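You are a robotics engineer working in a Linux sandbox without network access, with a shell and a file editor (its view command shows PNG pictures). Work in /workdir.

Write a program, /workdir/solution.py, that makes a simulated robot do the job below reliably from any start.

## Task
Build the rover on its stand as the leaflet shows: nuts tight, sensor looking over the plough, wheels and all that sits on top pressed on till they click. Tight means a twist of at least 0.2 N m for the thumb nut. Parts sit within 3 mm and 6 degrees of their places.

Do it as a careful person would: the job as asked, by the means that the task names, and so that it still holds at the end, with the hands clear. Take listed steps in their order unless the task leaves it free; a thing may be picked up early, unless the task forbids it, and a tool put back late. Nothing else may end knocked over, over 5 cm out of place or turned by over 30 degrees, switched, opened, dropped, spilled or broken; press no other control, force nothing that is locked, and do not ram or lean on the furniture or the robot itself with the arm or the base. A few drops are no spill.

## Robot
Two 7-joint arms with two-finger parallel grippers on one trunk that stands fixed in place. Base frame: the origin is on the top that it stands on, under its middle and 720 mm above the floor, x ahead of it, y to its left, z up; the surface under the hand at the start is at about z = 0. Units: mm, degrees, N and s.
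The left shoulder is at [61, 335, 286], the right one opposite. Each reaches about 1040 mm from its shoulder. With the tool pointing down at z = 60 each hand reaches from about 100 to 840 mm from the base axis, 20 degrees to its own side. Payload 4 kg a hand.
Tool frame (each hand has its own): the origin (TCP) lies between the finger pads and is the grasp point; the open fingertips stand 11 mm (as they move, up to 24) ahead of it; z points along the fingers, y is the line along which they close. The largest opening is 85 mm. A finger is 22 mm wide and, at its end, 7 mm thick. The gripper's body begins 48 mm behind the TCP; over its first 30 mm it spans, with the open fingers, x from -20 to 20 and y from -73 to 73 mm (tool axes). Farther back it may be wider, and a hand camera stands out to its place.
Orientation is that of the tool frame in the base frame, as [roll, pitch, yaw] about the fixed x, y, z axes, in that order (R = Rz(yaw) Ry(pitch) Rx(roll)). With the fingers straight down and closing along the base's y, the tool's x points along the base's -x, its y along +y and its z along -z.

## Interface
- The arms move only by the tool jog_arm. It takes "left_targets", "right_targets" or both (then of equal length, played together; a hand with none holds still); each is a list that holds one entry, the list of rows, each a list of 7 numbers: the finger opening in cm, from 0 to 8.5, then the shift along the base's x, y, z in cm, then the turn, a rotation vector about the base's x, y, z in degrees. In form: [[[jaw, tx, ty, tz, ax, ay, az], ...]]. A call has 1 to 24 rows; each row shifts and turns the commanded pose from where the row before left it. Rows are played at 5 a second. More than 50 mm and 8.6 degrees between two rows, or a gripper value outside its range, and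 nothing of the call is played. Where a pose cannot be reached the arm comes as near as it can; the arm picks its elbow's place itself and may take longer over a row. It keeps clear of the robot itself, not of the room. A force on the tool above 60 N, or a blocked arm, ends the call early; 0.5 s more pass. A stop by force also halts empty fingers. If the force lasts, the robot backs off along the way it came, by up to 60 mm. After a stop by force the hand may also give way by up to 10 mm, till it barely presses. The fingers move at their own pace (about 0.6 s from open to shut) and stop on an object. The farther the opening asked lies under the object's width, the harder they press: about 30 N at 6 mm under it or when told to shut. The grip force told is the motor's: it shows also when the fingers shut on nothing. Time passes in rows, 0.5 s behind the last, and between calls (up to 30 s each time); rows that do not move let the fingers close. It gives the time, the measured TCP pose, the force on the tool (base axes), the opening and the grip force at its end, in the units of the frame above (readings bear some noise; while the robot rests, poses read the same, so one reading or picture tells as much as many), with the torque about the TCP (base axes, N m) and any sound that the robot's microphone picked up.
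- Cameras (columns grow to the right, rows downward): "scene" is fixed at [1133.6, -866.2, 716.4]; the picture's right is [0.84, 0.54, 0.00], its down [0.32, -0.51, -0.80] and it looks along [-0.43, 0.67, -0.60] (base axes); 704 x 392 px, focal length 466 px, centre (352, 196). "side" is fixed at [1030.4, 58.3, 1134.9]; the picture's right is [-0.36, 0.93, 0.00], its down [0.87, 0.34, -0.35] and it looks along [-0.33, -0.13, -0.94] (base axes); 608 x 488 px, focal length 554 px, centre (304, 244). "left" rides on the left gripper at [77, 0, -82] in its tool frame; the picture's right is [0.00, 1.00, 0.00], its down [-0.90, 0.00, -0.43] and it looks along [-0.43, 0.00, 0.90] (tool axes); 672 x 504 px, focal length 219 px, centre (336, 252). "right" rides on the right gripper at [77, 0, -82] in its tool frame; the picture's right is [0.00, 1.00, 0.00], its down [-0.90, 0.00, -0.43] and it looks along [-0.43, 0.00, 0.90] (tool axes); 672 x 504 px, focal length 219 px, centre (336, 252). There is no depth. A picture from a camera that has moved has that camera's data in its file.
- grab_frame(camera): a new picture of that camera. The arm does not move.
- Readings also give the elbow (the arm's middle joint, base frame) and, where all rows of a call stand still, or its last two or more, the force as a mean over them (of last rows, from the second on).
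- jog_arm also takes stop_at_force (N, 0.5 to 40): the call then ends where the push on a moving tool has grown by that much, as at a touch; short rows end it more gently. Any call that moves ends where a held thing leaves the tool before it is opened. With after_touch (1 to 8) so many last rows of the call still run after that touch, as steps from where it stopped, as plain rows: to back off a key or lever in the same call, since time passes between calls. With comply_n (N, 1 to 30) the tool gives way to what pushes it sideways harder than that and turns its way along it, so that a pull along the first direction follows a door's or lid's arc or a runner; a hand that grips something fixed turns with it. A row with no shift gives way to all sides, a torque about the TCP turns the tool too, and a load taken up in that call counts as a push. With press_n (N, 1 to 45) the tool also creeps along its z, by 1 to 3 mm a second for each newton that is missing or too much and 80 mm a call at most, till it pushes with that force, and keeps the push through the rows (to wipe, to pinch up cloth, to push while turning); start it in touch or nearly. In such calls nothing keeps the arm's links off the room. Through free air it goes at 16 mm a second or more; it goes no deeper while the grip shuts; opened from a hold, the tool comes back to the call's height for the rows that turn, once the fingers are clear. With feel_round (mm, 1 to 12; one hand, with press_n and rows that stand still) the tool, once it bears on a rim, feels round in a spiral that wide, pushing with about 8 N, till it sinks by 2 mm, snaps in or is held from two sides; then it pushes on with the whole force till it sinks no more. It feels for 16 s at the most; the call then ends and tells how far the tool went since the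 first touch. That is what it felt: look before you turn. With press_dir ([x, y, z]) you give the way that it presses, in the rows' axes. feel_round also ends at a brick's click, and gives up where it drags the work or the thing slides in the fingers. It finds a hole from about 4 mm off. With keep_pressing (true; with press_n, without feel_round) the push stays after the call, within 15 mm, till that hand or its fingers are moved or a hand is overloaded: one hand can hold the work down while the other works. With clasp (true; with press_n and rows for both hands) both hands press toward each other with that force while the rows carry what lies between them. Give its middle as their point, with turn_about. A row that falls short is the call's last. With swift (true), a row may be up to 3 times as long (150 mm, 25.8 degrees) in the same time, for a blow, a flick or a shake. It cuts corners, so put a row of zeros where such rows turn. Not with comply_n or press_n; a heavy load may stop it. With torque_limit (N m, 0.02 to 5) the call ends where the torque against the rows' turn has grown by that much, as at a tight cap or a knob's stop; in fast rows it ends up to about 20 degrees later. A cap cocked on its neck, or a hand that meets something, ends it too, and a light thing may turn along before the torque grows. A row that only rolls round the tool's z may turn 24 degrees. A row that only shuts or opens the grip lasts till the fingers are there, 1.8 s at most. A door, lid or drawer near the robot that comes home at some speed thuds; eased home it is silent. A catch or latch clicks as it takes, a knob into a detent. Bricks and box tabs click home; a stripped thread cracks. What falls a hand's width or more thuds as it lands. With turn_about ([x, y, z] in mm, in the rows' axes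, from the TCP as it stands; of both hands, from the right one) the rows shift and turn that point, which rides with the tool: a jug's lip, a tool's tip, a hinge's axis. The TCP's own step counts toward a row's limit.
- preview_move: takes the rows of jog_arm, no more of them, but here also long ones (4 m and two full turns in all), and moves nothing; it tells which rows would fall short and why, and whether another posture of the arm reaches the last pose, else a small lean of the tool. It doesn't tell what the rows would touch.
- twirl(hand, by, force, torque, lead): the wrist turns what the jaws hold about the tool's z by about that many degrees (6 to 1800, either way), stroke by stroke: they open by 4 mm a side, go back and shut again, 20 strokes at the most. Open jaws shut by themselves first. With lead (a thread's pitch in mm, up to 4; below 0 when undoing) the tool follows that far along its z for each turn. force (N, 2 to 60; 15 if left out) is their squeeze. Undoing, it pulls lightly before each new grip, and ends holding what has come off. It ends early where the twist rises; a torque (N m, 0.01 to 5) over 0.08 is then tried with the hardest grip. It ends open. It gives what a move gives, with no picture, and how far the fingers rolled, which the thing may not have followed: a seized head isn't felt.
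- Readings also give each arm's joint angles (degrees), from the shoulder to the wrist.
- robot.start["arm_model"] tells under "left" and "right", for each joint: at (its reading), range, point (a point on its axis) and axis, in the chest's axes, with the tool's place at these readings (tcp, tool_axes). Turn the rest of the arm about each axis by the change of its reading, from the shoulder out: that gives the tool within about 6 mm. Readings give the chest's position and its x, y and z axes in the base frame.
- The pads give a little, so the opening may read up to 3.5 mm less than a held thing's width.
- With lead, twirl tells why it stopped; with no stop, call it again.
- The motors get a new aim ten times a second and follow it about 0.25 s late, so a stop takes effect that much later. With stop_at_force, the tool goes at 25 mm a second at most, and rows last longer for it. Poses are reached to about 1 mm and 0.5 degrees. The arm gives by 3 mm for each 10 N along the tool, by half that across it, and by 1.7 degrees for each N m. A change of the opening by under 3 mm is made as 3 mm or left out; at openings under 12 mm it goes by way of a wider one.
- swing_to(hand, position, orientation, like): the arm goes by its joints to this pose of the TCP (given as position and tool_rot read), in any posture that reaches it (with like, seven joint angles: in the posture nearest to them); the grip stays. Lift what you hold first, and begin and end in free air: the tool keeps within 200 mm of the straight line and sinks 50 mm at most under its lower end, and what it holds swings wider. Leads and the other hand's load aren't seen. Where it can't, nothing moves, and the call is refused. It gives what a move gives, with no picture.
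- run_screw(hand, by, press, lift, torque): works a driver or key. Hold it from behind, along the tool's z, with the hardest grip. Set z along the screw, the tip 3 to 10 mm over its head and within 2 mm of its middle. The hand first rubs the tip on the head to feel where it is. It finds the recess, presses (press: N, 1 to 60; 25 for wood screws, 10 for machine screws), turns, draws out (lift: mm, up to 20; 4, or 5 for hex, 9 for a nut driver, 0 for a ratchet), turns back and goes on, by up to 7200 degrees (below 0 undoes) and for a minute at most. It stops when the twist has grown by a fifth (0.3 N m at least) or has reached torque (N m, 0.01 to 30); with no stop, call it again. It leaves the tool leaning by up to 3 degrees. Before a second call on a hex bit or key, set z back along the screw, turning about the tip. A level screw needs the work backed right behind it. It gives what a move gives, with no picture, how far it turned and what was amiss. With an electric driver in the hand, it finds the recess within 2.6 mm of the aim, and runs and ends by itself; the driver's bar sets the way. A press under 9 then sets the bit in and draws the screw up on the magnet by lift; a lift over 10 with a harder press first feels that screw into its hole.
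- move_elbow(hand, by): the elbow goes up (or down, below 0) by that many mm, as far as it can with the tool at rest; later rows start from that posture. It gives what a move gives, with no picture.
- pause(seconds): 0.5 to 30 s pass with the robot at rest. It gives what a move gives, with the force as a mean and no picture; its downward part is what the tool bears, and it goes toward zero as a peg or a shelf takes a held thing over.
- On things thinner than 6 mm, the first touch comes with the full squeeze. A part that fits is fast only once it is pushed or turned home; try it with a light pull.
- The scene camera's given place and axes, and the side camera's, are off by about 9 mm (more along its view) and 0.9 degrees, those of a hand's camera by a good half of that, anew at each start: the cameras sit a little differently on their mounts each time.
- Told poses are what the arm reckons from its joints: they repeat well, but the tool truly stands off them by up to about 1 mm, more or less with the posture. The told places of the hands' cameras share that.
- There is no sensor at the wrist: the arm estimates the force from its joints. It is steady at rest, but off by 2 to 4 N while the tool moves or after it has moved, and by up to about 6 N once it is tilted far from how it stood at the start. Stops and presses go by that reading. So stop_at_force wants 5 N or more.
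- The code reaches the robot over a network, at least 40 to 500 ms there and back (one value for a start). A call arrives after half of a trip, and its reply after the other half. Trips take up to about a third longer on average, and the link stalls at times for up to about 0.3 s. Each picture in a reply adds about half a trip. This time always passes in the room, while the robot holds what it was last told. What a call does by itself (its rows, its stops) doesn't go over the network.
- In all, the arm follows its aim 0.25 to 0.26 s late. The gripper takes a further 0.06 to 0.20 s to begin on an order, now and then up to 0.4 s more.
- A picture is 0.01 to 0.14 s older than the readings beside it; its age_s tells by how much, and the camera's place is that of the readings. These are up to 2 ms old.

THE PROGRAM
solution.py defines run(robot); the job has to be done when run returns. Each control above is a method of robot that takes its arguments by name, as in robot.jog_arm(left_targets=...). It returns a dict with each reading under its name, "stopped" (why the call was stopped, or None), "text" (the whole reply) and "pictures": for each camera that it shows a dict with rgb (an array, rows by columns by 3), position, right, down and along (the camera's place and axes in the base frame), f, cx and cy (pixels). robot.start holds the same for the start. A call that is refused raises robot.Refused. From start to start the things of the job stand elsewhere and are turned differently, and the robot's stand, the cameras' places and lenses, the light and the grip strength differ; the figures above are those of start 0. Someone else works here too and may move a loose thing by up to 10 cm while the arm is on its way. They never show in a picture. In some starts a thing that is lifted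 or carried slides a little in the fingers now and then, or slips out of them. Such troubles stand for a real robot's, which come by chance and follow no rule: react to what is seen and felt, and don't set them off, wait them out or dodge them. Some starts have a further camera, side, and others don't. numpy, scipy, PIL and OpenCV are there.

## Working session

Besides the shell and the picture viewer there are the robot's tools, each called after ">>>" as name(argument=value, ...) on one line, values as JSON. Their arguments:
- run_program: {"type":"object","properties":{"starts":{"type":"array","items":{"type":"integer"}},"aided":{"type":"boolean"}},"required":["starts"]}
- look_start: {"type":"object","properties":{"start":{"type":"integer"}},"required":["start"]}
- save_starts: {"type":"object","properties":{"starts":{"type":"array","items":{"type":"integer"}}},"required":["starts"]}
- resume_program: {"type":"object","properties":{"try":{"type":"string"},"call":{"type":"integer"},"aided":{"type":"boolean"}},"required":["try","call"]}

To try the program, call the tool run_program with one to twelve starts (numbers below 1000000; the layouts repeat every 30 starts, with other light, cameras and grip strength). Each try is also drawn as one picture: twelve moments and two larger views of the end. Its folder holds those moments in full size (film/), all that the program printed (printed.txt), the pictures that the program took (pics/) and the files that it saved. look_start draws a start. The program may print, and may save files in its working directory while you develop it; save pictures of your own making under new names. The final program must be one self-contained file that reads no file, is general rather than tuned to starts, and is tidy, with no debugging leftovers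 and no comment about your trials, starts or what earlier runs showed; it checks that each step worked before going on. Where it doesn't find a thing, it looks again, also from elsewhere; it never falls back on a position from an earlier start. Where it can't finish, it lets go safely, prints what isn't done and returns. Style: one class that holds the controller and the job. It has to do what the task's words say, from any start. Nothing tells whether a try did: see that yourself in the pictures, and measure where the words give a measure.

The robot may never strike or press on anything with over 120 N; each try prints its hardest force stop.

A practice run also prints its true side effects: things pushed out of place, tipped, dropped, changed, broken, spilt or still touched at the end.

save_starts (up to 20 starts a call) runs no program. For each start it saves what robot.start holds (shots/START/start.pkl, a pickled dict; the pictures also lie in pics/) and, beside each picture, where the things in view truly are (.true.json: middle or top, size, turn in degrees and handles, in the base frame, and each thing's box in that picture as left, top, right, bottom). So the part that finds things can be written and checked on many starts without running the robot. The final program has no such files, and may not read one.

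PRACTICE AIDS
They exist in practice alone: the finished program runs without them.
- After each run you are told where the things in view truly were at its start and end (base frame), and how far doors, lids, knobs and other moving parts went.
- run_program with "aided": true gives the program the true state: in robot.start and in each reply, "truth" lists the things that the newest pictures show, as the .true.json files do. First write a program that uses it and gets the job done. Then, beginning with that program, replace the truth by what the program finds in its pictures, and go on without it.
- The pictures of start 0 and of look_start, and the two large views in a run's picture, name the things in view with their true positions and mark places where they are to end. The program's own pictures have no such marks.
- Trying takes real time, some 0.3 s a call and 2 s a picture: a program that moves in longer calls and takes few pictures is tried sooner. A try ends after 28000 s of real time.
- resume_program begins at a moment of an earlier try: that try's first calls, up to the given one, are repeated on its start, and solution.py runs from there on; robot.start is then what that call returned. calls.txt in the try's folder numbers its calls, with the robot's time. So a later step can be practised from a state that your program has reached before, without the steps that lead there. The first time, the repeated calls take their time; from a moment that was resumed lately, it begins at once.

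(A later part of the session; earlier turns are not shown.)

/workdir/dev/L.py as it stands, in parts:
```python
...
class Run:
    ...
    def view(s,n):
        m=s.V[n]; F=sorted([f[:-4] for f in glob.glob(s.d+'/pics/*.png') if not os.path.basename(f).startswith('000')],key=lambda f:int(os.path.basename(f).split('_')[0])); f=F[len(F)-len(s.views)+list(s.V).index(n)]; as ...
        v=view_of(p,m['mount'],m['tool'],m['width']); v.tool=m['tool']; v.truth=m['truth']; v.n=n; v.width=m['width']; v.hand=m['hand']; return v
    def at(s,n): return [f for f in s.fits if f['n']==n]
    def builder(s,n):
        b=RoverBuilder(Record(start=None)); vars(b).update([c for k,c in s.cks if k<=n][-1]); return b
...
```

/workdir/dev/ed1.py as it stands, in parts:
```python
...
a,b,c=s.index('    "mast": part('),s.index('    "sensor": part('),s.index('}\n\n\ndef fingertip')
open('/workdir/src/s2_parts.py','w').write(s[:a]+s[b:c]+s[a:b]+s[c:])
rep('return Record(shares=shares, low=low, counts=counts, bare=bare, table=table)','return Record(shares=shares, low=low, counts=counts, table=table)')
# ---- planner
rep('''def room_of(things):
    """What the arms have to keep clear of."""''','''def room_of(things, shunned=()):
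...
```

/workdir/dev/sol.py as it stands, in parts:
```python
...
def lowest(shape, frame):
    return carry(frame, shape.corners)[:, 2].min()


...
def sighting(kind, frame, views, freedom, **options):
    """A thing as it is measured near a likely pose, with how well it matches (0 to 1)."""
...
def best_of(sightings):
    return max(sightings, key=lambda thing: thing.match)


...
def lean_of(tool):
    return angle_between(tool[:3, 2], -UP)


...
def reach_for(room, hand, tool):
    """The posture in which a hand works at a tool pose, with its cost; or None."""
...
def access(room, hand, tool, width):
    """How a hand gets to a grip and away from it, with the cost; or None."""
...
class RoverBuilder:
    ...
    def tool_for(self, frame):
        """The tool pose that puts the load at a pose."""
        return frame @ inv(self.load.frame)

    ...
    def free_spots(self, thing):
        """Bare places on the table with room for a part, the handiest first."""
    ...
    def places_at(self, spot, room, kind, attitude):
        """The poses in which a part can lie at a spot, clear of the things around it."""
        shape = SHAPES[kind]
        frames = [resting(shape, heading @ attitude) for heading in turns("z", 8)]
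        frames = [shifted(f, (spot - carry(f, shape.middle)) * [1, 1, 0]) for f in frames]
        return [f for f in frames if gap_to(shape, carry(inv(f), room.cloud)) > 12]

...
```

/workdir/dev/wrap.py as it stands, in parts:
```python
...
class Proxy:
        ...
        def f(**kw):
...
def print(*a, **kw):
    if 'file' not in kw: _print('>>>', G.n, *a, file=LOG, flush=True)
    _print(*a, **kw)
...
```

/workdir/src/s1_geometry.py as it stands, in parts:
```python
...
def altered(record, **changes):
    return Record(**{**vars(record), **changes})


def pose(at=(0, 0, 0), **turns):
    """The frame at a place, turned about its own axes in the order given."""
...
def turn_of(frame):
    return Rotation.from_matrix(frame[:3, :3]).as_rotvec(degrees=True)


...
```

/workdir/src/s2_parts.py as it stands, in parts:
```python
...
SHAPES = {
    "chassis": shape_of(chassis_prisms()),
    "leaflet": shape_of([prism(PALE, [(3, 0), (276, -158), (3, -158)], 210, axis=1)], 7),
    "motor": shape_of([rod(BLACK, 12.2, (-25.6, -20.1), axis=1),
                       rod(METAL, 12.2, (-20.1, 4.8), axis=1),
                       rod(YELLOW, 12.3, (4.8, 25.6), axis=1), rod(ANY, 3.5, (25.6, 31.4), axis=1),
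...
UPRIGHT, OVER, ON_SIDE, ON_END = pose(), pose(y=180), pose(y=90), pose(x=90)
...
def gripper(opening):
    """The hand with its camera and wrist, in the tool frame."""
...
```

```bash
cd /workdir; cat src/s4_search.py
```

```text
def ramp(value, zero, one):
    return np.clip((value - zero) / (one - zero), 0, 1)


def tints_of(view):
    """For each pixel, how much it looks like each colour, with the table's wood as reference."""
    if not view.tints:
        r, g, b = cv2.split(np.log((view.image + 6) / (view.wood + 6)))
        light, red, blue = (r + g + b) / 3, r - g, b - g
        plain = ramp(red, 0.25, 0.12) * ramp(red, -0.5, -0.35) * ramp(blue, 0.7, 0.55)
        grey = plain * ramp(blue - red, 0.08, 0.22)
        black = plain * ramp(light - 0.4 * grey, -0.55, -0.9) * ramp(blue, -0.3, -0.05)
        view.tints.append(np.uint8(255 * np.dstack([
            np.maximum(black, ramp(light, -1.2, -1.8)), grey * ramp(light, -0.9, -0.5),
            ramp(blue, 0.35, 0.6), ramp(red, 0.15, 0.35) * ramp(blue + 0.5 * red, 0, 0.2),
            ramp(red, -0.2, -0.35) * ramp(blue, 0.35, 0.2),
            ramp(blue - 0.25 * light, -0.1, -0.3) * ramp(abs(red), 0.3, 0.2),
            np.maximum(grey, ramp(abs(light), 0.2, 0.5)), np.ones_like(light)])))
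    return view.tints[0]


CELL, CEILING, NEAREST = 3.0, 129, 290
DOUBTFUL, FAIR, SURE, CERTAIN = 0.25, 0.33, 0.42, 0.55


def colour_space(views, middle, reach):
    """For each cell over a piece of the table, how much the views agree on each colour there."""
    low = np.r_[middle[:2] - reach, 0]
    counts = (np.r_[2 * (middle - low)[:2], CEILING] / CELL).astype(int)
    layers, shares = [], np.zeros((*counts[::-1], 8), "u1")
    for view in views:
        rows, columns = np.indices(view.open.shape)
        rays = unit(np.dstack([columns - view.centre[0], rows - view.centre[1],
                               np.full(rows.shape, view.focal)]))
        steepness = np.maximum(-rays @ view.pose[2, :3], 0) * min(1, 300 / view.pose[2, 3])
        lens = np.c_[np.eye(3, 2) * view.focal, [*view.centre, 1]]
        weighted = tints_of(view) * (view.open * steepness ** 2).astype("f4")[..., None]
        layers.append((lens @ (inv(view.pose) @ pose(low))[:3] * [CELL, CELL, CELL, 1],
                       [half.astype("u1") for half in np.dsplit(weighted, 2)]))
    for level in range(counts[2]):
        sums = np.zeros((2, counts[1], counts[0], 4), "f4")
        for (camera, halves), k in product(layers, range(2)):
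            plane = np.c_[camera[:, :2], camera[:, 2] * level + camera[:, 3]]
            sums[k] += cv2.warpPerspective(halves[k], plane, counts[:2].tolist(),
                                           flags=cv2.INTER_LINEAR | cv2.WARP_INVERSE_MAP)
        shares[level] = np.dstack(sums * (255 / (sums[1, :, :, 3:] + 25)))
    bare = (shares[0, :, :, :METAL].max(2) < 100) & (shares[0, :, :, ANY] > 80)
    table = np.zeros_like(bare)
    rows, columns = (np.flatnonzero(bare.mean(axis) > 0.1) for axis in (1, 0))
    if len(rows) and len(columns):
        table[rows[0]:rows[-1], columns[0]:columns[-1]] = True
    table &= low[0] + CELL * np.arange(counts[0]) > NEAREST
    return Record(shares=shares, low=low, counts=counts, table=table)


def probes_of(shape, chance):
    """Points just inside and well outside of a shape's skin, picked by their chance."""
    chance = chance * (shape.colours != ANY)
    chance /= np.sqrt(np.bincount(shape.colours, chance) + 1e-9)[shape.colours]
    picks = np.searchsorted(np.cumsum(chance), np.arange(1, 131) * 0.618034 % 1 * chance.sum())
    outside = shape.points[picks] + 8 * shape.normals[picks]
    outside += 3 * unit(outside - shape.middle)
    free = distance_to(shape, outside) > 5
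    every = np.r_[picks, picks[free]]
    return Record(points=np.vstack([shape.points[picks] - shape.normals[picks], outside[free]]),
                  colours=shape.colours[every], normals=shape.normals[every],
                  weights=np.r_[np.full(130, 1 / 130), np.full(free.sum(), -0.7 / free.sum())])


def likely_poses(shape, space, frames, count):
    """Slides the shape over the table in each of these attitudes; gives the best matches."""
    nx, ny, nz = space.counts
    strides, shares, found = np.array([8, 8 * nx, 8 * nx * ny]), space.shares.ravel(), []
    colours = np.setdiff1d(shape.colours, [ANY, METAL])
    coloured = np.max([space.shares[..., c].max(0) for c in colours], 0) > 90
    rows, columns = np.nonzero(cv2.dilate(coloured.astype("u1"), np.ones((7, 7))) * space.table)
    for frame in frames:
        frame = pose(-carry(frame, shape.middle) * [1, 1, 0]) @ frame
        probes = probes_of(shape, np.clip(shape.normals @ frame[2, :3] + 0.35, 0, 1)
                           * (carry(frame, shape.points)[:, 2] < CEILING))
        cells, weights = np.round(carry(frame, probes.points) / CELL).astype(int), probes.weights
        cells[:, 2] = np.clip(cells[:, 2], 0, nz - 1)
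        (x0, y0, _), (x1, y1, _) = -cells.min(0), space.counts - cells.max(0)
        inside = (columns >= x0) & (columns < x1) & (rows >= y0) & (rows < y1)
        places, offsets = (8 * (rows * nx + columns))[inside], cells @ strides + probes.colours
        few = np.r_[:14, 130:140]
        places = places[np.argsort(-weights[few] @ shares[offsets[few, None] + places])[:1200]]
        merits = weights @ shares[offsets[:, None] + places] / 255
        shifts = space.low + CELL * np.c_[places // 8 % nx, places // 8 // nx, 0 * places]
        for _ in range(count if len(places) else 0):
            best = merits.argmax()
            found.append((merits[best], pose(shifts[best]) @ frame))
            merits[norm(shifts - shifts[best], axis=1) < 25] = -1
    return found


def colour_match(shape, frame, views):
    """The share of a shape's visible skin that has its colour in the views."""
    picks = np.flatnonzero(shape.colours != ANY)[::len(shape.points) // 400]
    right, shown = np.zeros(ANY), np.zeros(ANY)
    for view in views:
        seen = in_sight(view, shape, frame, shape.points[picks])
        tints = sample(tints_of(view), project(view, carry(frame, shape.points[picks])))
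        tints = tints[np.arange(len(picks)), shape.colours[picks]] / 255
        right += np.bincount(shape.colours[picks], seen * tints, ANY)
        shown += np.bincount(shape.colours[picks], seen, ANY)
    return (right / np.sqrt(shown + 1)).sum() / (np.sqrt(shown).sum() + 1)


def middle_of(thing):
    return carry(thing.pose, SHAPES[thing.kind].middle)


def lowest(shape, frame):
    return carry(frame, shape.corners)[:, 2].min()


def resting(shape, attitude, lift=0):
    return shifted(attitude, (lift - lowest(shape, attitude)) * UP)


def overlap(thing, other):
    """The share of a thing that lies inside another."""
    own, others = SHAPES[thing.kind], SHAPES[other.kind]
    if norm(middle_of(thing) - middle_of(other)) > own.radius + others.radius:
        return 0
    gaps = distance_to(others, carry(inv(other.pose) @ thing.pose, own.cloud))
    return np.mean(gaps < (-1 if other.kind == "chassis" else 1))


def nearest_views(views, point, count=4):
    showing = [v for v in views if sample(v.open, project(v, point[None]))[0]]
    return sorted(showing, key=lambda v: norm(v.pose[:3, 3] - point))[:count]


def cap_shown(frame, views):
    """How much the views speak for (or, below 0, against) a wheel's blue cap at a pose."""
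    shape = SHAPES["wheel"]
    cap, votes = shape.points[shape.colours == BLUE] * [0.6, 1, 0.6], 0
    for view in views:
        facing = ramp(unit(carry(inv(frame), view.pose[:3, 3]))[1], 0.2, 0.6)
        blue = sample(tints_of(view), project(view, carry(frame, cap)))[:, BLUE] / 255
        votes += facing * np.mean((blue - 0.3) * in_sight(view, shape, frame, cap))
    return votes


def sighting(kind, frame, views, freedom, **options):
    """A thing as it is measured near a likely pose, with how well it matches (0 to 1)."""
    frame, edges = fit(SHAPES[kind], frame, views, freedom, **options)
    reverse = frame @ pose(z=180)
    if kind == "wheel" and cap_shown(reverse, views) > cap_shown(frame, views) + 0.05:
        frame, edges = fit(SHAPES[kind], reverse, views, freedom, **options)
    colours = colour_match(SHAPES[kind], frame, views)
    return Record(kind=kind, pose=frame, edges=edges, match=edges * min(1, 0.2 + 1.2 * colours),
                  lost=False, studied=False)


def is_reversed(thing, views):
    """Whether the views suit a part that has a front better when that faces the other way."""
    rival = sighting(thing.kind, thing.pose @ pose(z=180), views, (4, 4, 1, 1, 1, 5))
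    return len(PARTS[thing.kind].alike) == 1 and rival.match > thing.match + 0.03


def best_of(sightings):
    return max(sightings, key=lambda thing: thing.match)


def levelled(frame):
    """The pose, with an axis that is all but upright set upright."""
    axis = frame[:3, abs(frame[2, :3]).argmax()]
    lean = np.degrees(np.cross(axis * np.sign(axis[2]), UP))
    return turned(frame, lean) if norm(lean) < 4 else frame


def twist_between(kind, one, other):
    """The angle between poses of a thing, given the turns that leave its look the same."""
    alike = PARTS[kind].alike if kind in PARTS and not PARTS[kind].marked else UPRIGHT[None]
    traces = np.einsum("...ij,kji->...k", one[:3, :3].T @ other[..., :3, :3], alike[:, :3, :3])
    return np.degrees(np.arccos(np.clip((traces.max(-1) - 1) / 2, -1, 1)))


def tilts_from_rests(kind, frame):
    """By how many degrees a part at a pose is tipped out of each of its rests."""
    ups = (frame @ PARTS[kind].alike)[:, 2, :3]
    return [angle_between(ups, rest[2, :3]).min() for rest in PARTS[kind].rests]


def nearest_rest(thing):
    return PARTS[thing.kind].rests[np.argmin(tilts_from_rests(thing.kind, thing.pose))]


@lru_cache(maxsize=None)
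def attitudes(kind):
    """For each way in which a part can lie on the table or in its rack, its possible headings."""
    shape, traits, groups = SHAPES[kind], PARTS[kind], []
    headings = turns("z", 12 if shape.radius < 25 else 24 if shape.radius < 60 else 48)
    standing = [resting(shape, UPRIGHT, lift) for lift in traits.lifts]
    for rest in standing + [resting(shape, attitude) for attitude in traits.rests]:
        repeats = sum(twist_between(kind, rest, heading @ rest) < 1 for heading in headings)
        groups.append([heading @ rest for heading in headings[:len(headings) // repeats]])
    return groups


def clashes(thing, others):
    return any(overlap(thing, other) + overlap(other, thing) > 0.25 for other in others)


def likeliest(sightings, known):
    """Of some sightings, the best that leave room for each other and for the known things."""
    found = []
    for thing in sorted(sightings, key=lambda t: -t.match):
        if thing.match > DOUBTFUL and not clashes(thing, known + found):
            found.append(altered(thing, pose=levelled(thing.pose)))
    return found


def search(kind, groups, space, views, known, count=1, freedom=(5, 5, 1, 2, 2, 9)):
    """Finds up to so many things of a kind that aren't among the known ones."""
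    def near(things, reach):
        return [t for t in things if norm(middle_of(t) - middle_of(guess)) < reach]

    shape, tried, found, places = SHAPES[kind], [], [], 0
    guesses = [Record(kind=kind, pose=frame, merit=merit, rest=rest)
               for rest, frames in enumerate(groups)
               for merit, frame in likely_poses(shape, space, frames, count + 2) if merit > 0.08]
    for guess in sorted(guesses, key=lambda g: -g.merit):
        around = near(tried, shape.radius)
        rivals = [t for t in around if t.rest == guess.rest]
        if around:
            share, most = (0.6, 4) if best_of(around).match > SURE else (0.5, 9)
            worth = guess.merit > share * around[0].merit and len(rivals) < most and all(
                twist_between(kind, t.pose, guess.pose) > 600 / shape.radius
                for t in near(rivals, 10))
        else:
            worth = places < 2 * count + 5 and sum(t.match > SURE for t in found) < count
        if not worth or clashes(guess, known):
            continue
        showing = nearest_views(views, middle_of(guess))
        if showing:
            places += not around
            tried.append(altered(guess, **vars(sighting(kind, guess.pose, showing, freedom))))
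            found = likeliest(tried, known)
    return found[:count]


def cells_of(space, points):
    cells = np.round((points - space.low) / CELL).astype(int)
    return np.moveaxis(cells.clip(0, space.counts - 1), -1, 0)


def carry_by_each(frames, points):
    return points @ frames[:, :3, :3].swapaxes(1, 2) + frames[:, None, :3, 3]


def colour_merits(probes, space, frames):
    """How well a shape's probes suit the colours, for each of many poses."""
    x, y, z = cells_of(space, carry_by_each(frames, probes.points))
    shares = space.shares[z, y, x, probes.colours] / 255
    upward = frames[:, 2, :3] @ probes.normals.T
    inner = np.clip(upward + 0.5, 0.05, 1) * (probes.weights > 0)
    outer = (1.05 - abs(upward)) * (probes.weights < 0)
    return np.average(shares ** 2, 1, inner) - 0.7 * np.average(shares ** 2, 1, outer)


def relief_of(space, things):
    """The least and the greatest height of the things around each cell of the table."""
    heights = np.zeros(space.table.shape, "f4")
    for thing in things:
        points = carry(thing.pose, SHAPES[thing.kind].points)
        x, y, _ = cells_of(space, points)
        np.maximum.at(heights, (y, x), points[:, 2])
    highest = cv2.dilate(heights, np.ones((3, 3)))
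    return cv2.erode(highest, np.ones((5, 5))), highest


def tumbled_poses(kind, space, relief, count):
    """Different poses, in any attitude but borne by something, that suit the colours."""
    shape, rng = SHAPES[kind], np.random.default_rng(0)
    probes = probes_of(shape, np.ones(len(shape.points)))
    frames = []
    for colour in np.setdiff1d(probes.colours, [METAL]):
        odds = np.cumsum((space.shares[..., colour] * space.table / 255) ** 6)
        cells = np.searchsorted(odds, rng.random(5000) * odds[-1])
        cells = np.transpose(np.unravel_index(cells, space.counts[::-1]))[:, ::-1]
        anchors = rng.choice(shape.points[shape.colours == colour], 5000)
        turn = Rotation.from_quat(rng.normal(size=(5000, 4)))
        frames.append(motion(np.c_[space.low + CELL * cells - turn.apply(anchors),
                                   turn.as_rotvec(degrees=True)]))
    frames, middle = np.vstack(frames), pose(shape.middle)
    for spread, survivors in ((6, 60), (5, 50), (4, 40), (3, 30), (2, 30), (1, 30), (0, count)):
        points = carry_by_each(frames, np.vstack([probes.points[:130], shape.corners[::2]]))
        x, y, _ = cells_of(space, points)
        sunk, afloat = ((points[..., 2] - heights[y, x]).min(1) for heights in relief)
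        frames[:, 2, 3] -= np.minimum(sunk, 0) + np.maximum(afloat - 3, 0)
        merits, places, kept = colour_merits(probes, space, frames), frames @ middle[:, 3], []
        for _ in range(survivors):
            best = merits.argmax()
            kept.append(frames[best])
            merits[(norm(places - places[best], axis=1) < shape.radius / 2 + 5)
                   & (twist_between(kind, frames[best], frames) < 30)] = -1
        steps = rng.normal(size=(survivors, 100, 6)) * np.repeat([1, 80 / shape.radius], 3)
        steps *= np.linspace(0, spread, 100)[:, None]
        frames = np.vstack(np.array(kept)[:, None] @ middle @ motion(steps) @ inv(middle))
    return kept


def search_tumbled(kind, space, relief, views, known):
    """Sightings of a part that may lean on something or lie on top of it, the best first."""
    def same(one, other):
        return norm((one - other) @ middle[:, 3]) < 8 and twist_between(kind, one, other) < 16

    def sightings(frames, shift):
        freedom = np.repeat([shift, 90 * shift / shape.radius], 3)
        for frame in frames:
            showing = nearest_views(views, carry(frame, shape.middle))
            seen = len(showing) > 1 and sighting(kind, frame, showing, freedom)
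            if seen and lowest(shape, seen.pose) > -4 and not clashes(seen, known):
                yield seen

    shape, middle = SHAPES[kind], pose(SHAPES[kind].middle)
    tried = tumbled_poses(kind, space, relief, 20)
    found = list(sightings(tried, 5))
    for _ in range(3 if found else 0):
        found.sort(key=lambda t: -t.match)
        found += sightings([t.pose for t in found[:5]], 3)
        start, count = best_of(found).pose @ middle, len(tried)
        for axis, angle in product("xyz", (180, 90, -90, 40, -40, 135, -135)):
            frame = start @ pose(**{axis: angle}) @ inv(middle)
            if not any(same(frame, other) for other in tried):
                tried.append(shifted(frame, max(0, -lowest(shape, frame)) * UP))
        found += sightings(tried[count:], 5)
    return sorted(found, key=lambda t: -t.match)


def mount_error(shape, frame, views):
    """How a hand camera sits off its told place, from several views of one standing thing."""
    def placed(x):
        return frame @ pose((x[6], x[7], 0), z=x[8])

    def mounted(view, x):
        return altered(view, pose=view.told @ motion(x))

    def errors(x):
        return np.concatenate([m.weights * misses(m, placed(x), mounted(m.view, x))
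                               for m in matches] + [x[:6] * [1, 1, 0.5, 9, 9, 9]])

    x = np.zeros(9)
    for freedom, reach in (((14, 14, 14, 0.7, 0.7, 4), 14), ((8, 8, 6, 0.5, 0.5, 2), 9),
                           ((3, 3, 3, 0.3, 0.3, 1), 3)):
        fits = [(view, *fit(shape, placed(x), [view], freedom, (reach, 3, 2, 1.5)))
                for view in views]
        bar = max([0.25] + [0.65 * share for _, _, share in fits])
        matches = [match_edges(view, seen, *outline_of(shape, seen, view), 1.5)
                   for view, seen, share in fits if share > bar]
        x = least_squares(errors, x, loss="soft_l1").x
        views = [mounted(view, x) for view in views]
    return motion(x) if len(matches) >= 4 else None


def find_chassis(views):
    """Roughly where the chassis stands, by its colours alone."""
    space = colour_space(views, np.array([600, 0, 0]), (330, 600))
    guesses = likely_poses(SHAPES["chassis"], space, turns("z", 90), 1)
    return max(guesses, key=lambda guess: guess[0])[1] if guesses else None


def find_leaflet(views, chassis):
    """The leaflet's easel behind the chassis, in a list."""
    shape = SHAPES["leaflet"]
    space = altered(colour_space(views, chassis.pose[:3, 3] - [270, 0, 0], (250, 400)), table=1)
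    guesses = likely_poses(shape, space, [pose(z=angle) for angle in range(-30, 31, 3)], 1)
    rough = [sighting("leaflet", frame, views, (12, 12, 0, 0, 0, 4))
             for _, frame in sorted(guesses, key=lambda guess: -guess[0])[:5]]
    slid = [sighting("leaflet", best_of(rough).pose @ pose((0, y, 0)), views, (6, 12, 0, 0, 0, 2))
            for y in range(-160, 161, 20) if rough]
    return sorted(slid, key=lambda t: -t.match * colour_match(shape, t.pose, views) ** 2)[:1]
```

```bash
cd /workdir; cat dev/L.py; cat dev/v2.py; cat dev/t17.py; python dev/t17.py motor 20
```

```text
import pickle,sys,glob,time,os
os.environ['OMP_NUM_THREADS']='1';os.environ['OPENBLAS_NUM_THREADS']='1'
sys.path.insert(0,'/workdir/dev')
from u import sheet,gam
open('/workdir/dev/sol.py','w').write(''.join(open(f).read() for f in sorted(glob.glob('/workdir/src/s*.py'))))
from sol import *
import sol
np.set_printoptions(precision=2,suppress=True,linewidth=200)
NAMES={'drive motor':'motor','motor clamp':'clamp','rover battery':'battery','thumb nut':'nut','rover wheel':'wheel','deck':'deck','controller':'controller','plough':'plough'}
def tool_of(p):
    h=p['cam']; T=pose(p['state'][h+'_position']); T[:3,:3]=Rotation.from_euler('xyz',p['state'][h+'_tool_rot'],degrees=True).as_matrix(); return T
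def mk(p,mount=np.eye(4)):
    v=view_of(p,mount,tool_of(p),p['state'][p['cam']+'_width']) if p['cam'] in('left','right') else view_of(p)
    v.cam=p['cam']; v.tag=p['tag']; return v
def shots(i,run=13): return pickle.load(open(f'/workdir/runs/{run:03d}_start{i}/shots.pkl','rb'))
def starts(i):
    s=pickle.load(open(f'/workdir/shots/{i}/start.pkl','rb')); return [dict(p,cam=c,tag='start',state=s) for c,p in s['pictures'].items()]
def truth(S):
    return list({(t['name'],tuple(t['centre'])):t for s in S for t in s['truth'] or []}.values())
def draw(v,things,scale=2,crop=None):
    im=cv2.resize(gam(np.clip(v.image,0,255).astype('u1'),.8),None,fx=scale,fy=scale,interpolation=cv2.INTER_CUBIC)
    for k,T in things:
        for q in project(v,carry(T,outline_of(SHAPES[k],T,v)[0])): cv2.circle(im,tuple(((q+.5)*scale).astype(int).tolist()),0 if scale<3 else 1,(0,255,0),-1)
    if crop:
        c=((project(v,carry(things[0][1],SHAPES[things[0][0]].middle))+.5)*scale); im=cv2.getRectSubPix(im,(crop,crop),tuple(np.clip(c,0,[im.shape[1]-1,im.shape[0]-1]).round().tolist()))
    return im
def desc(T): return f"{T[:3,3].round(1)} {Rotation.from_matrix(T[:3,:3]).as_euler('xyz',degrees=True).round(1)}"
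import json
from PIL import Image
class Run:
    def __init__(s,name):
        s.d=glob.glob(f'/workdir/runs/{name}')[0]; vars(s).update(pickle.load(open(s.d+'/log.pkl','rb'))); s.V={v['n']:v for v in s.views}
    def view(s,n):
        m=s.V[n]; F=sorted([f[:-4] for f in glob.glob(s.d+'/pics/*.png') if not os.path.basename(f).startswith('000')],key=lambda f:int(os.path.basename(f).split('_')[0])); f=F[len(F)-len(s.views)+list(s.V).index(n)]; assert f.endswith(m['hand']); p=json.load(open(f+'.json')); p['rgb']=np.array(Image.open(f+'.png').convert('RGB'))
        v=view_of(p,m['mount'],m['tool'],m['width']); v.tool=m['tool']; v.truth=m['truth']; v.n=n; v.width=m['width']; v.hand=m['hand']; return v
    def at(s,n): return [f for f in s.fits if f['n']==n]
    def builder(s,n):
        b=RoverBuilder(Record(start=None)); vars(b).update([c for k,c in s.cks if k<=n][-1]); return b
def zoom(v,things,p,w=160,size=640,mask=True):
    c=project(v,np.array(p,float)); sc=size/w; M=np.array([[sc,0,size/2-sc*c[0]],[0,sc,size/2-sc*c[1]]])
    im=cv2.warpAffine(gam(np.clip(v.image,0,255).astype('u1'),.7),M,(size,size),flags=cv2.INTER_CUBIC)
    if mask:
        m=cv2.warpAffine(v.open*255,M,(size,size))>127; im[m^np.roll(m,1,0)|m^np.roll(m,1,1)]=(0,128,255)
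    for (k,T),col in zip(things,[(0,255,0),(255,0,0),(255,0,255)]*9):
        for q in project(v,carry(T,outline_of(SHAPES[k] if isinstance(k,str) else k,T,v)[0])): cv2.circle(im,tuple((M@[*q,1]).round().astype(int).tolist()),1,col,-1)
    return im
COL=[(30,30,30),(200,200,200),(40,80,220),(220,30,30),(30,160,60),(220,190,20),(130,130,150),(160,120,120)]
def topmap(b,extra=(),sc=0.55):
    y0=b.chassis.pose[1,3]+620; im=np.full((int(780*sc),int(1240*sc),3),(235,215,180),'u1')
    px=lambda P:np.c_[(y0-P[:,1])*sc,(960-P[:,0])*sc].round().astype('i4')
    L=[(carry(t.pose,p.corners),p.colour) for t in b.things() for p in SHAPES[t.kind].prisms if p.solid]
    for C,c in sorted(L,key=lambda a:a[0][:,2].max()): cv2.fillConvexPoly(im,cv2.convexHull(px(C)),COL[c])
    for h in HANDS: cv2.circle(im,tuple(px(shoulder_of(h)[None])[0].tolist()),int(723*sc),(0,0,0),1)
    for sh,T in extra:
        for p in sh.prisms: cv2.polylines(im,[cv2.convexHull(px(carry(T,p.corners)))],True,(255,0,255),1)
    return im
def stock(i):
    b=RoverBuilder(Record(start=None)); vars(b).update(pickle.load(open('/workdir/dev/B13.pkl','rb'))[i])
    for t in b.loose: t.pose=levelled(t.pose)
    return b
def rv(R,i):
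    r=R.reviews[i]; b=RoverBuilder(Record(start=None)); vars(b).update(pickle.loads(pickle.dumps(r['b']))); return b,[R.view(n) for n in r['ns']],r
def surveyed(name):
    R=Run(name); n=R.cks[0][0]; b=R.builder(n)
    views=[R.view(k) for k in R.V if k<=n][:12]
    return R,b,[altered(v,pose=v.told@b.mounts[v.hand]) for v in views]
from L import *
# v2.py run n[:w] ... : zoom on fits
R=Run(sys.argv[1]); ims=[]
for a in sys.argv[2:]:
    n,*w=map(int,a.split(':')); v=R.view(n); F=[f for f in R.at(n) if f['kind']!='chassis']; f=max(F,key=lambda f:f['match'])
    c=carry(f['pose'],SHAPES[f['kind']].middle)
    ims.append(np.vstack([zoom(v,[],c,(w or [200])[0],330,False),zoom(v,[(f['kind'],f['pose'])],c,(w or [200])[0],330,False)]))
Image.fromarray(np.hstack(ims)).save('/workdir/tmp/a.jpg',quality=88)
import glob,re,sys
import numpy as np
kind=sys.argv[1]
for d in sorted(glob.glob('/workdir/runs/0*')):
    if int(d.split('/')[-1][:3])<int(sys.argv[2]): continue
    try: L=open(d+'/log.txt').read().split('\n')
    except: continue
    cur=None; ys=[]
    for l in L:
        if l.startswith('@') and f'{kind}: {kind}' in l and 'SEAT' in l: ys.append(float(re.search(r'to \[\s*(\S+)\s+(\S+)',l)[2]))
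    if not ys: continue
    mid=(max(ys)+min(ys))/2; o=d.split('/')[-1]
    for l in L:
        if l.startswith('@'):
            cur=None
            if f'{kind}: {kind}' in l and 'SEAT' in l:
                y=float(re.search(r'to \[\s*(\S+)\s+(\S+)',l)[2]); cur=np.sign(y-mid); o+=f"\n   {l.split()[0]} {'L' if ' left ' in l else 'R'}{'+' if cur>0 else '-'} {re.search(r'lean (\S+)',l)[1]}:"
        elif cur and ' off [' in l and '|' in l:
            v=[float(x) for x in re.search(r'off \[([^|]*)\|',l)[1].split()]
            o+=f" {'f' if 'feel' in l else 't'}({v[0]:.1f},{v[1]*cur:.1f},{v[2]:.0f})"
    print(o.replace('\n  ',' |'))
020_start32 | @24 R- 0/0: t(0.3,-1.0,1) | @51 R- 0/0: t(0.1,-0.6,1) | @78 L+ 0/0: t(-0.4,-1.1,14) t(-0.4,-1.1,14) t(-0.4,-2.7,1) | @114 R+ 19/12:
020_start33 | @24 L+ 0/0: | @52 R- 15/0: t(-0.3,0.6,0) | @79 R+ 15/0: | @104 R- 15/0: t(0.0,0.2,17) t(1.0,0.9,17) t(0.5,2.3,15)
020_start34 | @24 L+ 0/0: t(-1.0,0.1,17) t(0.2,0.8,16) t(-0.4,0.3,17) t(0.1,0.9,-0) | @64 L+ 0/0: t(-0.0,-0.5,1) | @91 R- 15/0: t(0.9,-0.5,16) t(1.3,-0.7,16) t(0.9,-1.6,16) t(0.4,-2.1,16) t(0.7,-2.5,16) t(2.1,-2.4,16) t(0.7,-2.8,16) f(-0.7,-0.5,-1) | @155 L- 32/12: t(0.4,0.6,16) t(1.1,0.4,16) t(0.9,-0.2,16) t(1.8,-0.3,16) t(0.9,-0.6,16) t(0.6,-1.0,19) t(1.3,-0.9,17) f(1.6,2.3,9) t(1.2,0.5,15) t(2.0,-0.3,17) t(1.1,-0.2,15) t(2.1,-0.3,15) t(1.4,-0.0,15) t(1.9,0.0,20) t(1.5,-0.3,15) f(0.2,0.1,15) t(1.6,0.7,32) t(1.6,0.4,32) t(1.9,0.2,32) | @259 L- 47/1: t(1.1,-0.4,17) t(0.8,0.4,0)
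020_start35 | @24 R- 0/0: t(-0.4,0.4,1) | @51 R- 0/0: t(-0.4,-0.7,15) t(-0.8,-1.1,1) | @82 L+ 0/0: t(0.9,-1.2,17) t(1.1,-0.1,17) | @118 R+ 28/24: t(-1.0,-0.2,1)
020_start36 | @26 R- 0/0: | @53 R- 15/0: t(-1.2,1.1,-1) | @80 L+ 19/12: t(-0.1,0.0,1) | @108 R+ 30/0: t(-0.9,-1.6,14)
020_start37 | @24 L+ 0/0: | @52 R- 0/0: t(-0.7,1.8,17) t(-1.2,2.7,0) | @84 R- 0/0: t(-0.7,1.4,16) t(-1.1,0.8,16) t(-1.4,0.4,16) t(-1.3,-0.0,16) t(-0.6,-0.1,16) t(-0.4,-0.2,22) t(-1.5,-0.4,17) f(-2.0,3.8,-1) | @136 L+ 12/12:
020_start38 | @24 R- 0/0: | @51 R- 0/0: t(-0.2,-0.8,14) t(-0.4,-1.3,14) t(-0.9,-2.0,0) | @86 L+ 0/0: t(-0.1,-1.0,1) | @114 R+ 0/0:
```

```bash
cd /workdir/dev; python v2.py 020_start34 145:120 159:120 171:220 174:220 210:220
```

```text
(no output)
```

View /workdir/tmp/a.jpg

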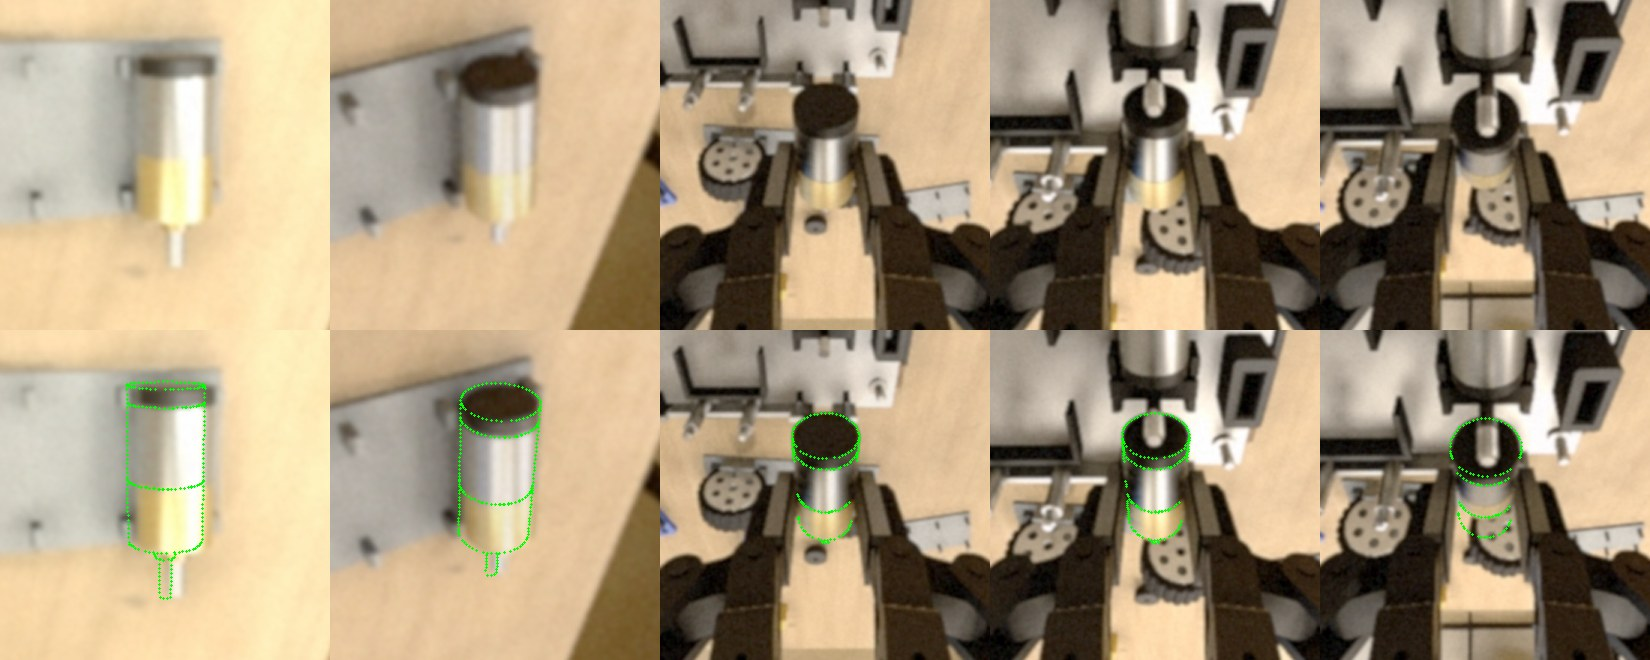

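```bash
cd /workdir; cat src/s5_plan.py
```

```text
# ---------------------------------------------------------------------------------- planning

HANDS = {"left": 1, "right": -1}
OTHER = {"left": "right", "right": "left"}
LINKS = (420.8, 314.3, 309.5)
WIDE, HOVER, STEEPEST, DEAREST = 85, 75, 62, 100
TILTS = (0, -12, 12, -24, 24, -33, 33, -40, 40, -47, 47, -54, 54, -61, 61)


def pointing_down(at, yaw):
    return pose(at, z=yaw, y=180)


def shoulder_of(hand):
    return np.array([60, 330 * HANDS[hand], 285.8])


def parking(hand):
    return pointing_down((310, 385 * HANDS[hand], 450), 90 * HANDS[hand])


def senses_of(hand):
    side = HANDS[hand]
    return np.array([-side, 1, side, 1, side, 1, side])


def wrist_of(hand, tool):
    """The wrist, from the shoulder."""
    return carry(tool, -LINKS[2] * UP) - shoulder_of(hand)


def lean_of(tool):
    return angle_between(tool[:3, 2], -UP)


def upright(tool, share=1):
    """The tool, with a share of its lean taken out."""
    return turned(tool, share * lean_of(tool) * unit(np.cross(tool[:3, 2], -UP)))


def joints_for(hand, tool):
    """The joint angles that give a tool pose with the elbow at its highest, or None."""
    upper, fore, _ = LINKS
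    wrist = wrist_of(hand, tool)
    if not 270 < norm(wrist) < 724 or wrist[0] < 70:
        return None
    bend = np.arccos((wrist @ wrist - upper ** 2 - fore ** 2) / (2 * upper * fore))
    dip = np.arccos(unit(wrist)[2]) - np.arctan2(fore * np.sin(bend), upper + fore * np.cos(bend))
    heading, dip, bend = np.degrees([np.arctan2(wrist[1], wrist[0]), dip, bend])
    rest = pose(y=-dip - bend, z=-heading) @ tool
    twist = np.degrees(np.arctan(rest[1, 2] / (rest[0, 2] + 1e-9)))
    rest = pose(z=-twist) @ rest
    nod, roll = np.degrees(np.arctan2([rest[0, 2], -rest[1, 0]], [rest[2, 2], -rest[1, 1]]))
    if abs(nod) > 112 or abs(roll) > 165 or abs(nod) < 12:
        return None
    return senses_of(hand) * [heading, dip, 0, bend, twist, nod, roll]


def arm_of(hand, joints):
    """Points along an arm, and its tool's pose."""
    angles, frame, points = senses_of(hand) * joints, pose(shoulder_of(hand)), []
    for k, length in enumerate(LINKS):
        frame = frame @ pose(z=angles[2 * k], y=angles[2 * k + 1]) @ pose(length * UP)
        points.append(carry(frame, np.outer(np.arange(-9, 1) * length / 10, UP)))
    return np.vstack(points), frame @ pose(z=angles[6] + 180)


def room_of(things, shunned=()):
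    """What the arms have to keep clear of, and the tool poses that they had better not use."""
    cloud = np.vstack([carry(t.pose, SHAPES[t.kind].cloud) for t in things] + [np.empty((0, 3))])
    middle = sum(t.pose[1, 3] for t in things if t.kind == "chassis")
    return Record(things=things, cloud=cloud, tall=cloud[cloud[:, 2] > 110][::2], known={},
                  sides=(min(middle - 660, -400), max(middle + 660, 400)), shunned=shunned,
                  arms={hand: arm_of(hand, joints_for(hand, parking(hand)))[0] for hand in HANDS})


def gap_to(shape, points, reach=40):
    near = ((points > shape.corners.min(0) - reach) & (points < shape.corners.max(0) + reach))
    return distance_to(shape, points[near.all(1)]).min(initial=reach)


def swept(points, direction, lengths):
    return np.vstack([points + length * direction for length in lengths])


def arm_margins(room, hand, points):
    """By how much an arm clears tall things, the other arm and the room beside the table."""
    return [cdist(points[:-2], room.tall).min(initial=999) - 66,
            cdist(points, room.arms[OTHER[hand]]).min() - 210,
            points[:, 1].min() - room.sides[0], room.sides[1] - points[:, 1].max()]


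def reach_for(room, hand, tool):
    """The posture in which a hand works at a tool pose, with its cost; or None."""
    postures = [joints_for(hand, shifted(tool, HOVER * way)) for way in (0, UP, -tool[:3, 2])]
    if any(joints is None for joints in postures) or np.ptp(postures, axis=0).max() > 80:
        return None
    joints = postures[0]
    margin = np.min([arm_margins(room, hand, arm_of(hand, each)[0]) for each in postures[::2]])
    cost = (5 * ramp(norm(wrist_of(hand, tool)), 680, 724) + 2 * ramp(abs(joints[5]), 25, 12)
            + 10 * ramp(margin, 35, 0) ** 2
            + 9 * sum(norm((tool - other) * [50, 50, 50, 1]) < 12 for other in room.shunned))
    return Record(joints=joints, cost=cost) if margin > 0 else None


def fingers_for(room, tool, width):
    """The opening and the sideways shift with which the fingers best get to a grip; or None."""
    def gap_of(opening, shift, points):
        hand = gripper(round(opening))
        floor = lowest(hand, tool @ pose((0, shift, 0)))
        return gap_to(hand, points - [0, shift, 0], 6) if floor > 1 else -1

    points, choices = carry(inv(tool), room.cloud), []
    points = points[(abs(points[:, :2]) < 130).all(1)]
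    shut = gap_of(width, 0, swept(points, -tool[2, :3], (0, 10, 25, 45)))
    points = swept(points, UP, (0, 8, 20, 45))
    for spare, shift in ((16, 0), (10, 0), (6, 0), (8, 3), (8, -3)) if shut > 0 else ():
        opening = max(12, width + spare)
        gap = min(shut, gap_of(opening, shift, points)) if opening <= WIDE else 0
        cost = 8 * ramp(gap, 5, 0) ** 2 + 6 * ramp(spare / 2 - abs(shift), 7, 0) ** 2
        if gap > 0:
            choices.append(Record(opening=opening, shift=shift, cost=cost))
    return cheapest(choices)


def cheapest(choices):
    return min(filter(None, choices), key=lambda choice: choice.cost, default=None)


def access(room, hand, tool, width):
    """How a hand gets to a grip and away from it, with the cost; or None."""
    key = (np.round(tool, 2) + 0.0).tobytes()
    if (key, hand) not in room.known:
        room.known[key, hand] = reach_for(room, hand, tool)
    arm = room.known[key, hand]
    if arm and (key, width) not in room.known:
        room.known[key, width] = fingers_for(room, tool, width)
    fingers = arm and room.known[key, width]
    return fingers and altered(fingers, joints=arm.joints, cost=arm.cost + fingers.cost)


def tilted(frame, tilt, width, bite):
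    """The tool that leans about a frame's y, with its fingertips past the origin by the bite."""
    sine, cosine = -np.sin(np.radians(tilt)), np.cos(np.radians(tilt))
    x = 11 * np.clip(sine / 0.6, -1, 1) - bite * sine
    z = fingertip(width) - (bite - (11 * np.sign(sine) - x) * sine) / cosine
    return frame @ pose(y=tilt) @ pose((-x, 0, -z))


def grips_for(thing):
    """The ways to take a thing from above as it lies.

    In the thing's own frame, aim is the tool before the fingers close and frame the tool after.
    """
    traits, own, tried = PARTS[thing.kind], inv(thing.pose), []
    for turn, spot, side in product(traits.alike, traits.holds, SIDES):
        frame = thing.pose @ turn @ spot.frame
        closing, down = side * frame[:3, 0], unit(frame[:3, 0] * frame[2, 0] - UP)
        skews = spot.skews if abs(frame[2, 1]) < 0.2 else (0,)
        frame[:3, :3] = np.c_[np.cross(closing, down), closing, down]
        key = (np.round(frame + spot.bite, 2) + 0.0).tobytes()
        if abs(closing[2]) > 0.65 or key in tried:
            continue
        tried.append(key)
        for tilt, skew in product(TILTS, skews):
            aim, tool = (tilted(frame @ pose(z=angle), tilt, spot.width,
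                                min(spot.bite, frame[2, 3] - 2)) for angle in (skew, 0))
            across = (spot.width + 26 * abs(np.sin(np.radians(skew)))) / np.cos(np.radians(skew))
            cost = spot.cost + (lean_of(aim) / 16) ** 2 + 4 * abs(closing[2]) + abs(skew) / 3
            if lean_of(aim) < STEEPEST and across < WIDE - 6:
                yield Record(aim=own @ aim, frame=own @ tool, across=across, width=spot.width,
                             cost=cost)


def suits(room, thing, grip):
    """Whether the hand gets to a grip past the rest of the part, and that has room to turn."""
    shape = SHAPES[thing.kind]
    points = swept(carry(inv(grip.aim), shape.cloud), UP, (0, 10, 25, 45))
    around = carry(grip.frame @ inv(thing.pose @ grip.aim), room.cloud)
    return (gap_to(gripper(round(grip.across + 5)), points) > 0.5
            and (grip.across == grip.width or gap_to(shape, around) > 3))


def plan_move(room, thing, goal, fair_lean=16, limit=DEAREST):
    """The cheapest way to bring a thing to a pose in one grip, or None."""
    best, ends = None, goal @ PARTS[thing.kind].alike
    for grip in sorted(grips_for(thing), key=lambda g: g.cost):
        leans = np.degrees(np.arccos(-(ends @ grip.frame)[:, 2, 2].clip(-1, 1)))
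        costs = np.where(leans < STEEPEST, grip.cost + (leans / fair_lean) ** 2, np.inf)
        for hand in HANDS if costs.min() < limit else ():
            take = access(room, hand, thing.pose @ grip.aim, grip.across)
            for k in np.argsort(costs) if take and suits(room, thing, grip) else ():
                if costs[k] + take.cost >= limit:
                    break
                put = access(room, hand, ends[k] @ grip.frame, grip.width)
                if put:
                    cost = costs[k] + take.cost + put.cost + max(abs(put.joints - take.joints)) / 70
                    if cost < limit:
                        limit = cost
                        best = Record(thing=thing, hand=hand, grip=grip, take=take, put=put,
                                      goal=ends[k], seat=None, cost=cost)
    return best


def grippable(room, thing):
    return plan_move(room, thing, thing.pose)


def plan_drag(room, thing):
    """A way to slide a thing, with shut fingers on its top, to where it can be gripped."""
    shape, slides, plans = SHAPES[thing.kind], [], []
    for length, heading in product((35, 70, 130), turns("z", 8)):
        path = [shifted(thing.pose, way * heading[:3, 0]) for way in np.linspace(0, length, 6)]
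        gaps = [gap_to(shape, carry(inv(frame), room.cloud)) for frame in path]
        if min(gaps[1:]) >= min(gaps[0], 4):
            then = grippable(room, altered(thing, pose=path[-1]))
            slides.append(then and Record(goal=path[-1], cost=then.cost + length / 20))
    skin = carry(thing.pose, shape.points)
    top = skin[skin[:, 2] > skin[:, 2].max() - 1]
    top = top[np.argsort(norm(top - middle_of(thing), axis=1))][::len(top) // 8 + 1]
    for slide in sorted(filter(None, slides), key=lambda s: s.cost):
        for point, yaw, tilt, hand in product(top, range(0, 360, 45), (0, -24, 24, -40, 40), HANDS):
            aim = inv(thing.pose) @ tilted(pointing_down(point, yaw), tilt, 0, 0)
            take = access(room, hand, thing.pose @ aim, 0)
            put = take and access(room, hand, slide.goal @ aim, 0)
            if put:
                cost = take.cost + put.cost + (tilt / 16) ** 2 + norm(point - top[0]) / 5
                plans.append(Record(thing=thing, hand=hand, grip=Record(aim=aim, width=0),
                                    take=altered(take, opening=0), goal=slide.goal, cost=cost))
        if plans:
            break
    return cheapest(plans)


def crowds(other, kind, frames, margin):
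    """Whether a thing comes nearer than the margin to a part in any of these poses."""
    shape, cloud = SHAPES[kind], carry(other.pose, SHAPES[other.kind].cloud)
    return any(gap_to(shape, carry(inv(frame), cloud), margin + 1) < margin for frame in frames)
```

```bash
cd /workdir/dev; cat > t30.py <<'E'
from L import *
# pivot hypotheses for in-hand measures
for d in sorted(glob.glob('/workdir/runs/'+sys.argv[1])):
    R=Run(d.split('/')[-1]); o=d.split('/')[-1]; N=0
    for n in R.V:
        F=[f for f in R.at(n) if f['by']=='measure_load']
        if not F: continue
        N+=1
        best=max(f['match'] for f in F)
        if best>0.45: continue
        v=R.view(n); v=altered(v,screens=F[0]['screens']); T=v.tool; k=F[0]['kind']
        S=[sighting(k,T@pose(y=a)@inv(T)@F[0]['prior'],[v],(4,1,4,1,8,1),axes=T) for a in (-30,-15,15,30)]
        s=best_of(S)
        if s.match>best+0.03:
            m=pose(SHAPES[k].middle); A=inv(T)@F[0]['prior']@m; B=inv(T)@s.pose@m
            o+=f"\n  #{n} {k} {F[0]['match']:.2f} {F[1]['match']:.2f} -> {s.match:.2f} {(B-A)[:3,3].round(1)} {turn_of(B@inv(A)).round(0)}"
    print(o,N,flush=True)
E
time python t30.py '020*'
```

```text
020_start32 47
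020_start33 46
020_start34
  #204 motor 0.24 0.24 -> 0.65 [18.2  0.   1.7] [-0. 39.  0.]
  #207 motor 0.26 0.41 -> 0.71 [18.9  0.2  5. ] [ 0. 37.  0.]
  #210 motor 0.31 0.33 -> 0.41 [2.2 0.2 5.7] [-0. 10. -0.]
  #243 motor 0.21 0.21 -> 0.38 [9.2 0.6 6.2] [ 0. 20.  0.] 55
020_start35 47
020_start36 49
020_start37 60
020_start38
  #293 nut 0.29 0.38 -> 0.47 [-0.9  0.2  1.4] [  0. -17.  -0.] 52
real	0m4.802s
user	0m4.328s
sys	0m0.327s
```

```bash
cd /workdir/dev; cat > t31.py <<'E'
from L import *
R=Run('020_start34'); b=R.builder(155); b.hand='left'
v=R.view(243); f=[f for f in R.at(243) if f['by']=='measure_load'][0]
th=[t for t in b.loose if t.kind=='motor'][0]; home=th.pose; th.pose=f['pose']
b.load=Record(thing=th,frame=inv(v.tool)@f['pose'],width=24.7,home=home)
room=b.room(th)
spots=b.free_spots(th); print(np.array(spots))
for goal in [home]+[p for s in spots[:3] for p in b.places_at(s,room,'motor',UPRIGHT)]:
    T=b.tool_for(goal); a=access(room,'left',T,24.7); print(goal[:3,3],round(lean_of(T)),a and round(a.cost), bool(reach_for(room,'left',T)), round(lowest(gripper(25),T),1))
E
python t31.py
```

```text
[[ 420.   -219.77    0.  ]
 [ 480.   -139.77    0.  ]
 [ 660.   -159.77    0.  ]
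 [ 640.    -19.77    0.  ]
 [ 420.    240.23    0.  ]
 [ 520.      0.23    0.  ]
 [ 460.    380.23    0.  ]
 [ 760.   -159.77    0.  ]
 [ 660.   -259.77    0.  ]
 [ 760.     20.23    0.  ]]
[794.08 -51.28  16.39] 38 None False 0.2
[ 420.   -229.97   12.23] 38 None False -3.9
[ 427.21 -226.99   12.23] 38 None False -3.9
[ 430.2  -219.77   12.23] 38 None True -3.9
[ 427.21 -212.56   12.23] 38 None True -3.9
[ 420.   -209.57   12.23] 38 None True -3.9
[ 412.79 -212.56   12.23] 38 None False -3.9
[ 409.8  -219.77   12.23] 38 None False -3.9
[ 412.79 -226.99   12.23] 38 None False -3.9
[ 480.   -149.97   12.23] 38 None False -3.9
[ 487.21 -146.99   12.23] 38 None False -3.9
[ 490.2  -139.77   12.23] 38 None True -3.9
[ 487.21 -132.56   12.23] 38 None True -3.9
[ 480.   -129.57   12.23] 38 None False -3.9
[ 472.79 -132.56   12.23] 38 None True -3.9
[ 469.8  -139.77   12.23] 38 None False -3.9
[ 472.79 -146.99   12.23] 38 None False -3.9
[ 660.   -169.97   12.23] 38 None False -3.9
[ 667.21 -166.99   12.23] 38 None False -3.9
[ 670.2  -159.77   12.23] 38 None False -3.9
[ 667.21 -152.56   12.23] 38 None True -3.9
[ 660.   -149.57   12.23] 38 None False -3.9
[ 652.79 -152.56   12.23] 38 None True -3.9
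[ 649.8  -159.77   12.23] 38 None False -3.9
[ 652.79 -166.99   12.23] 38 None False -3.9
```

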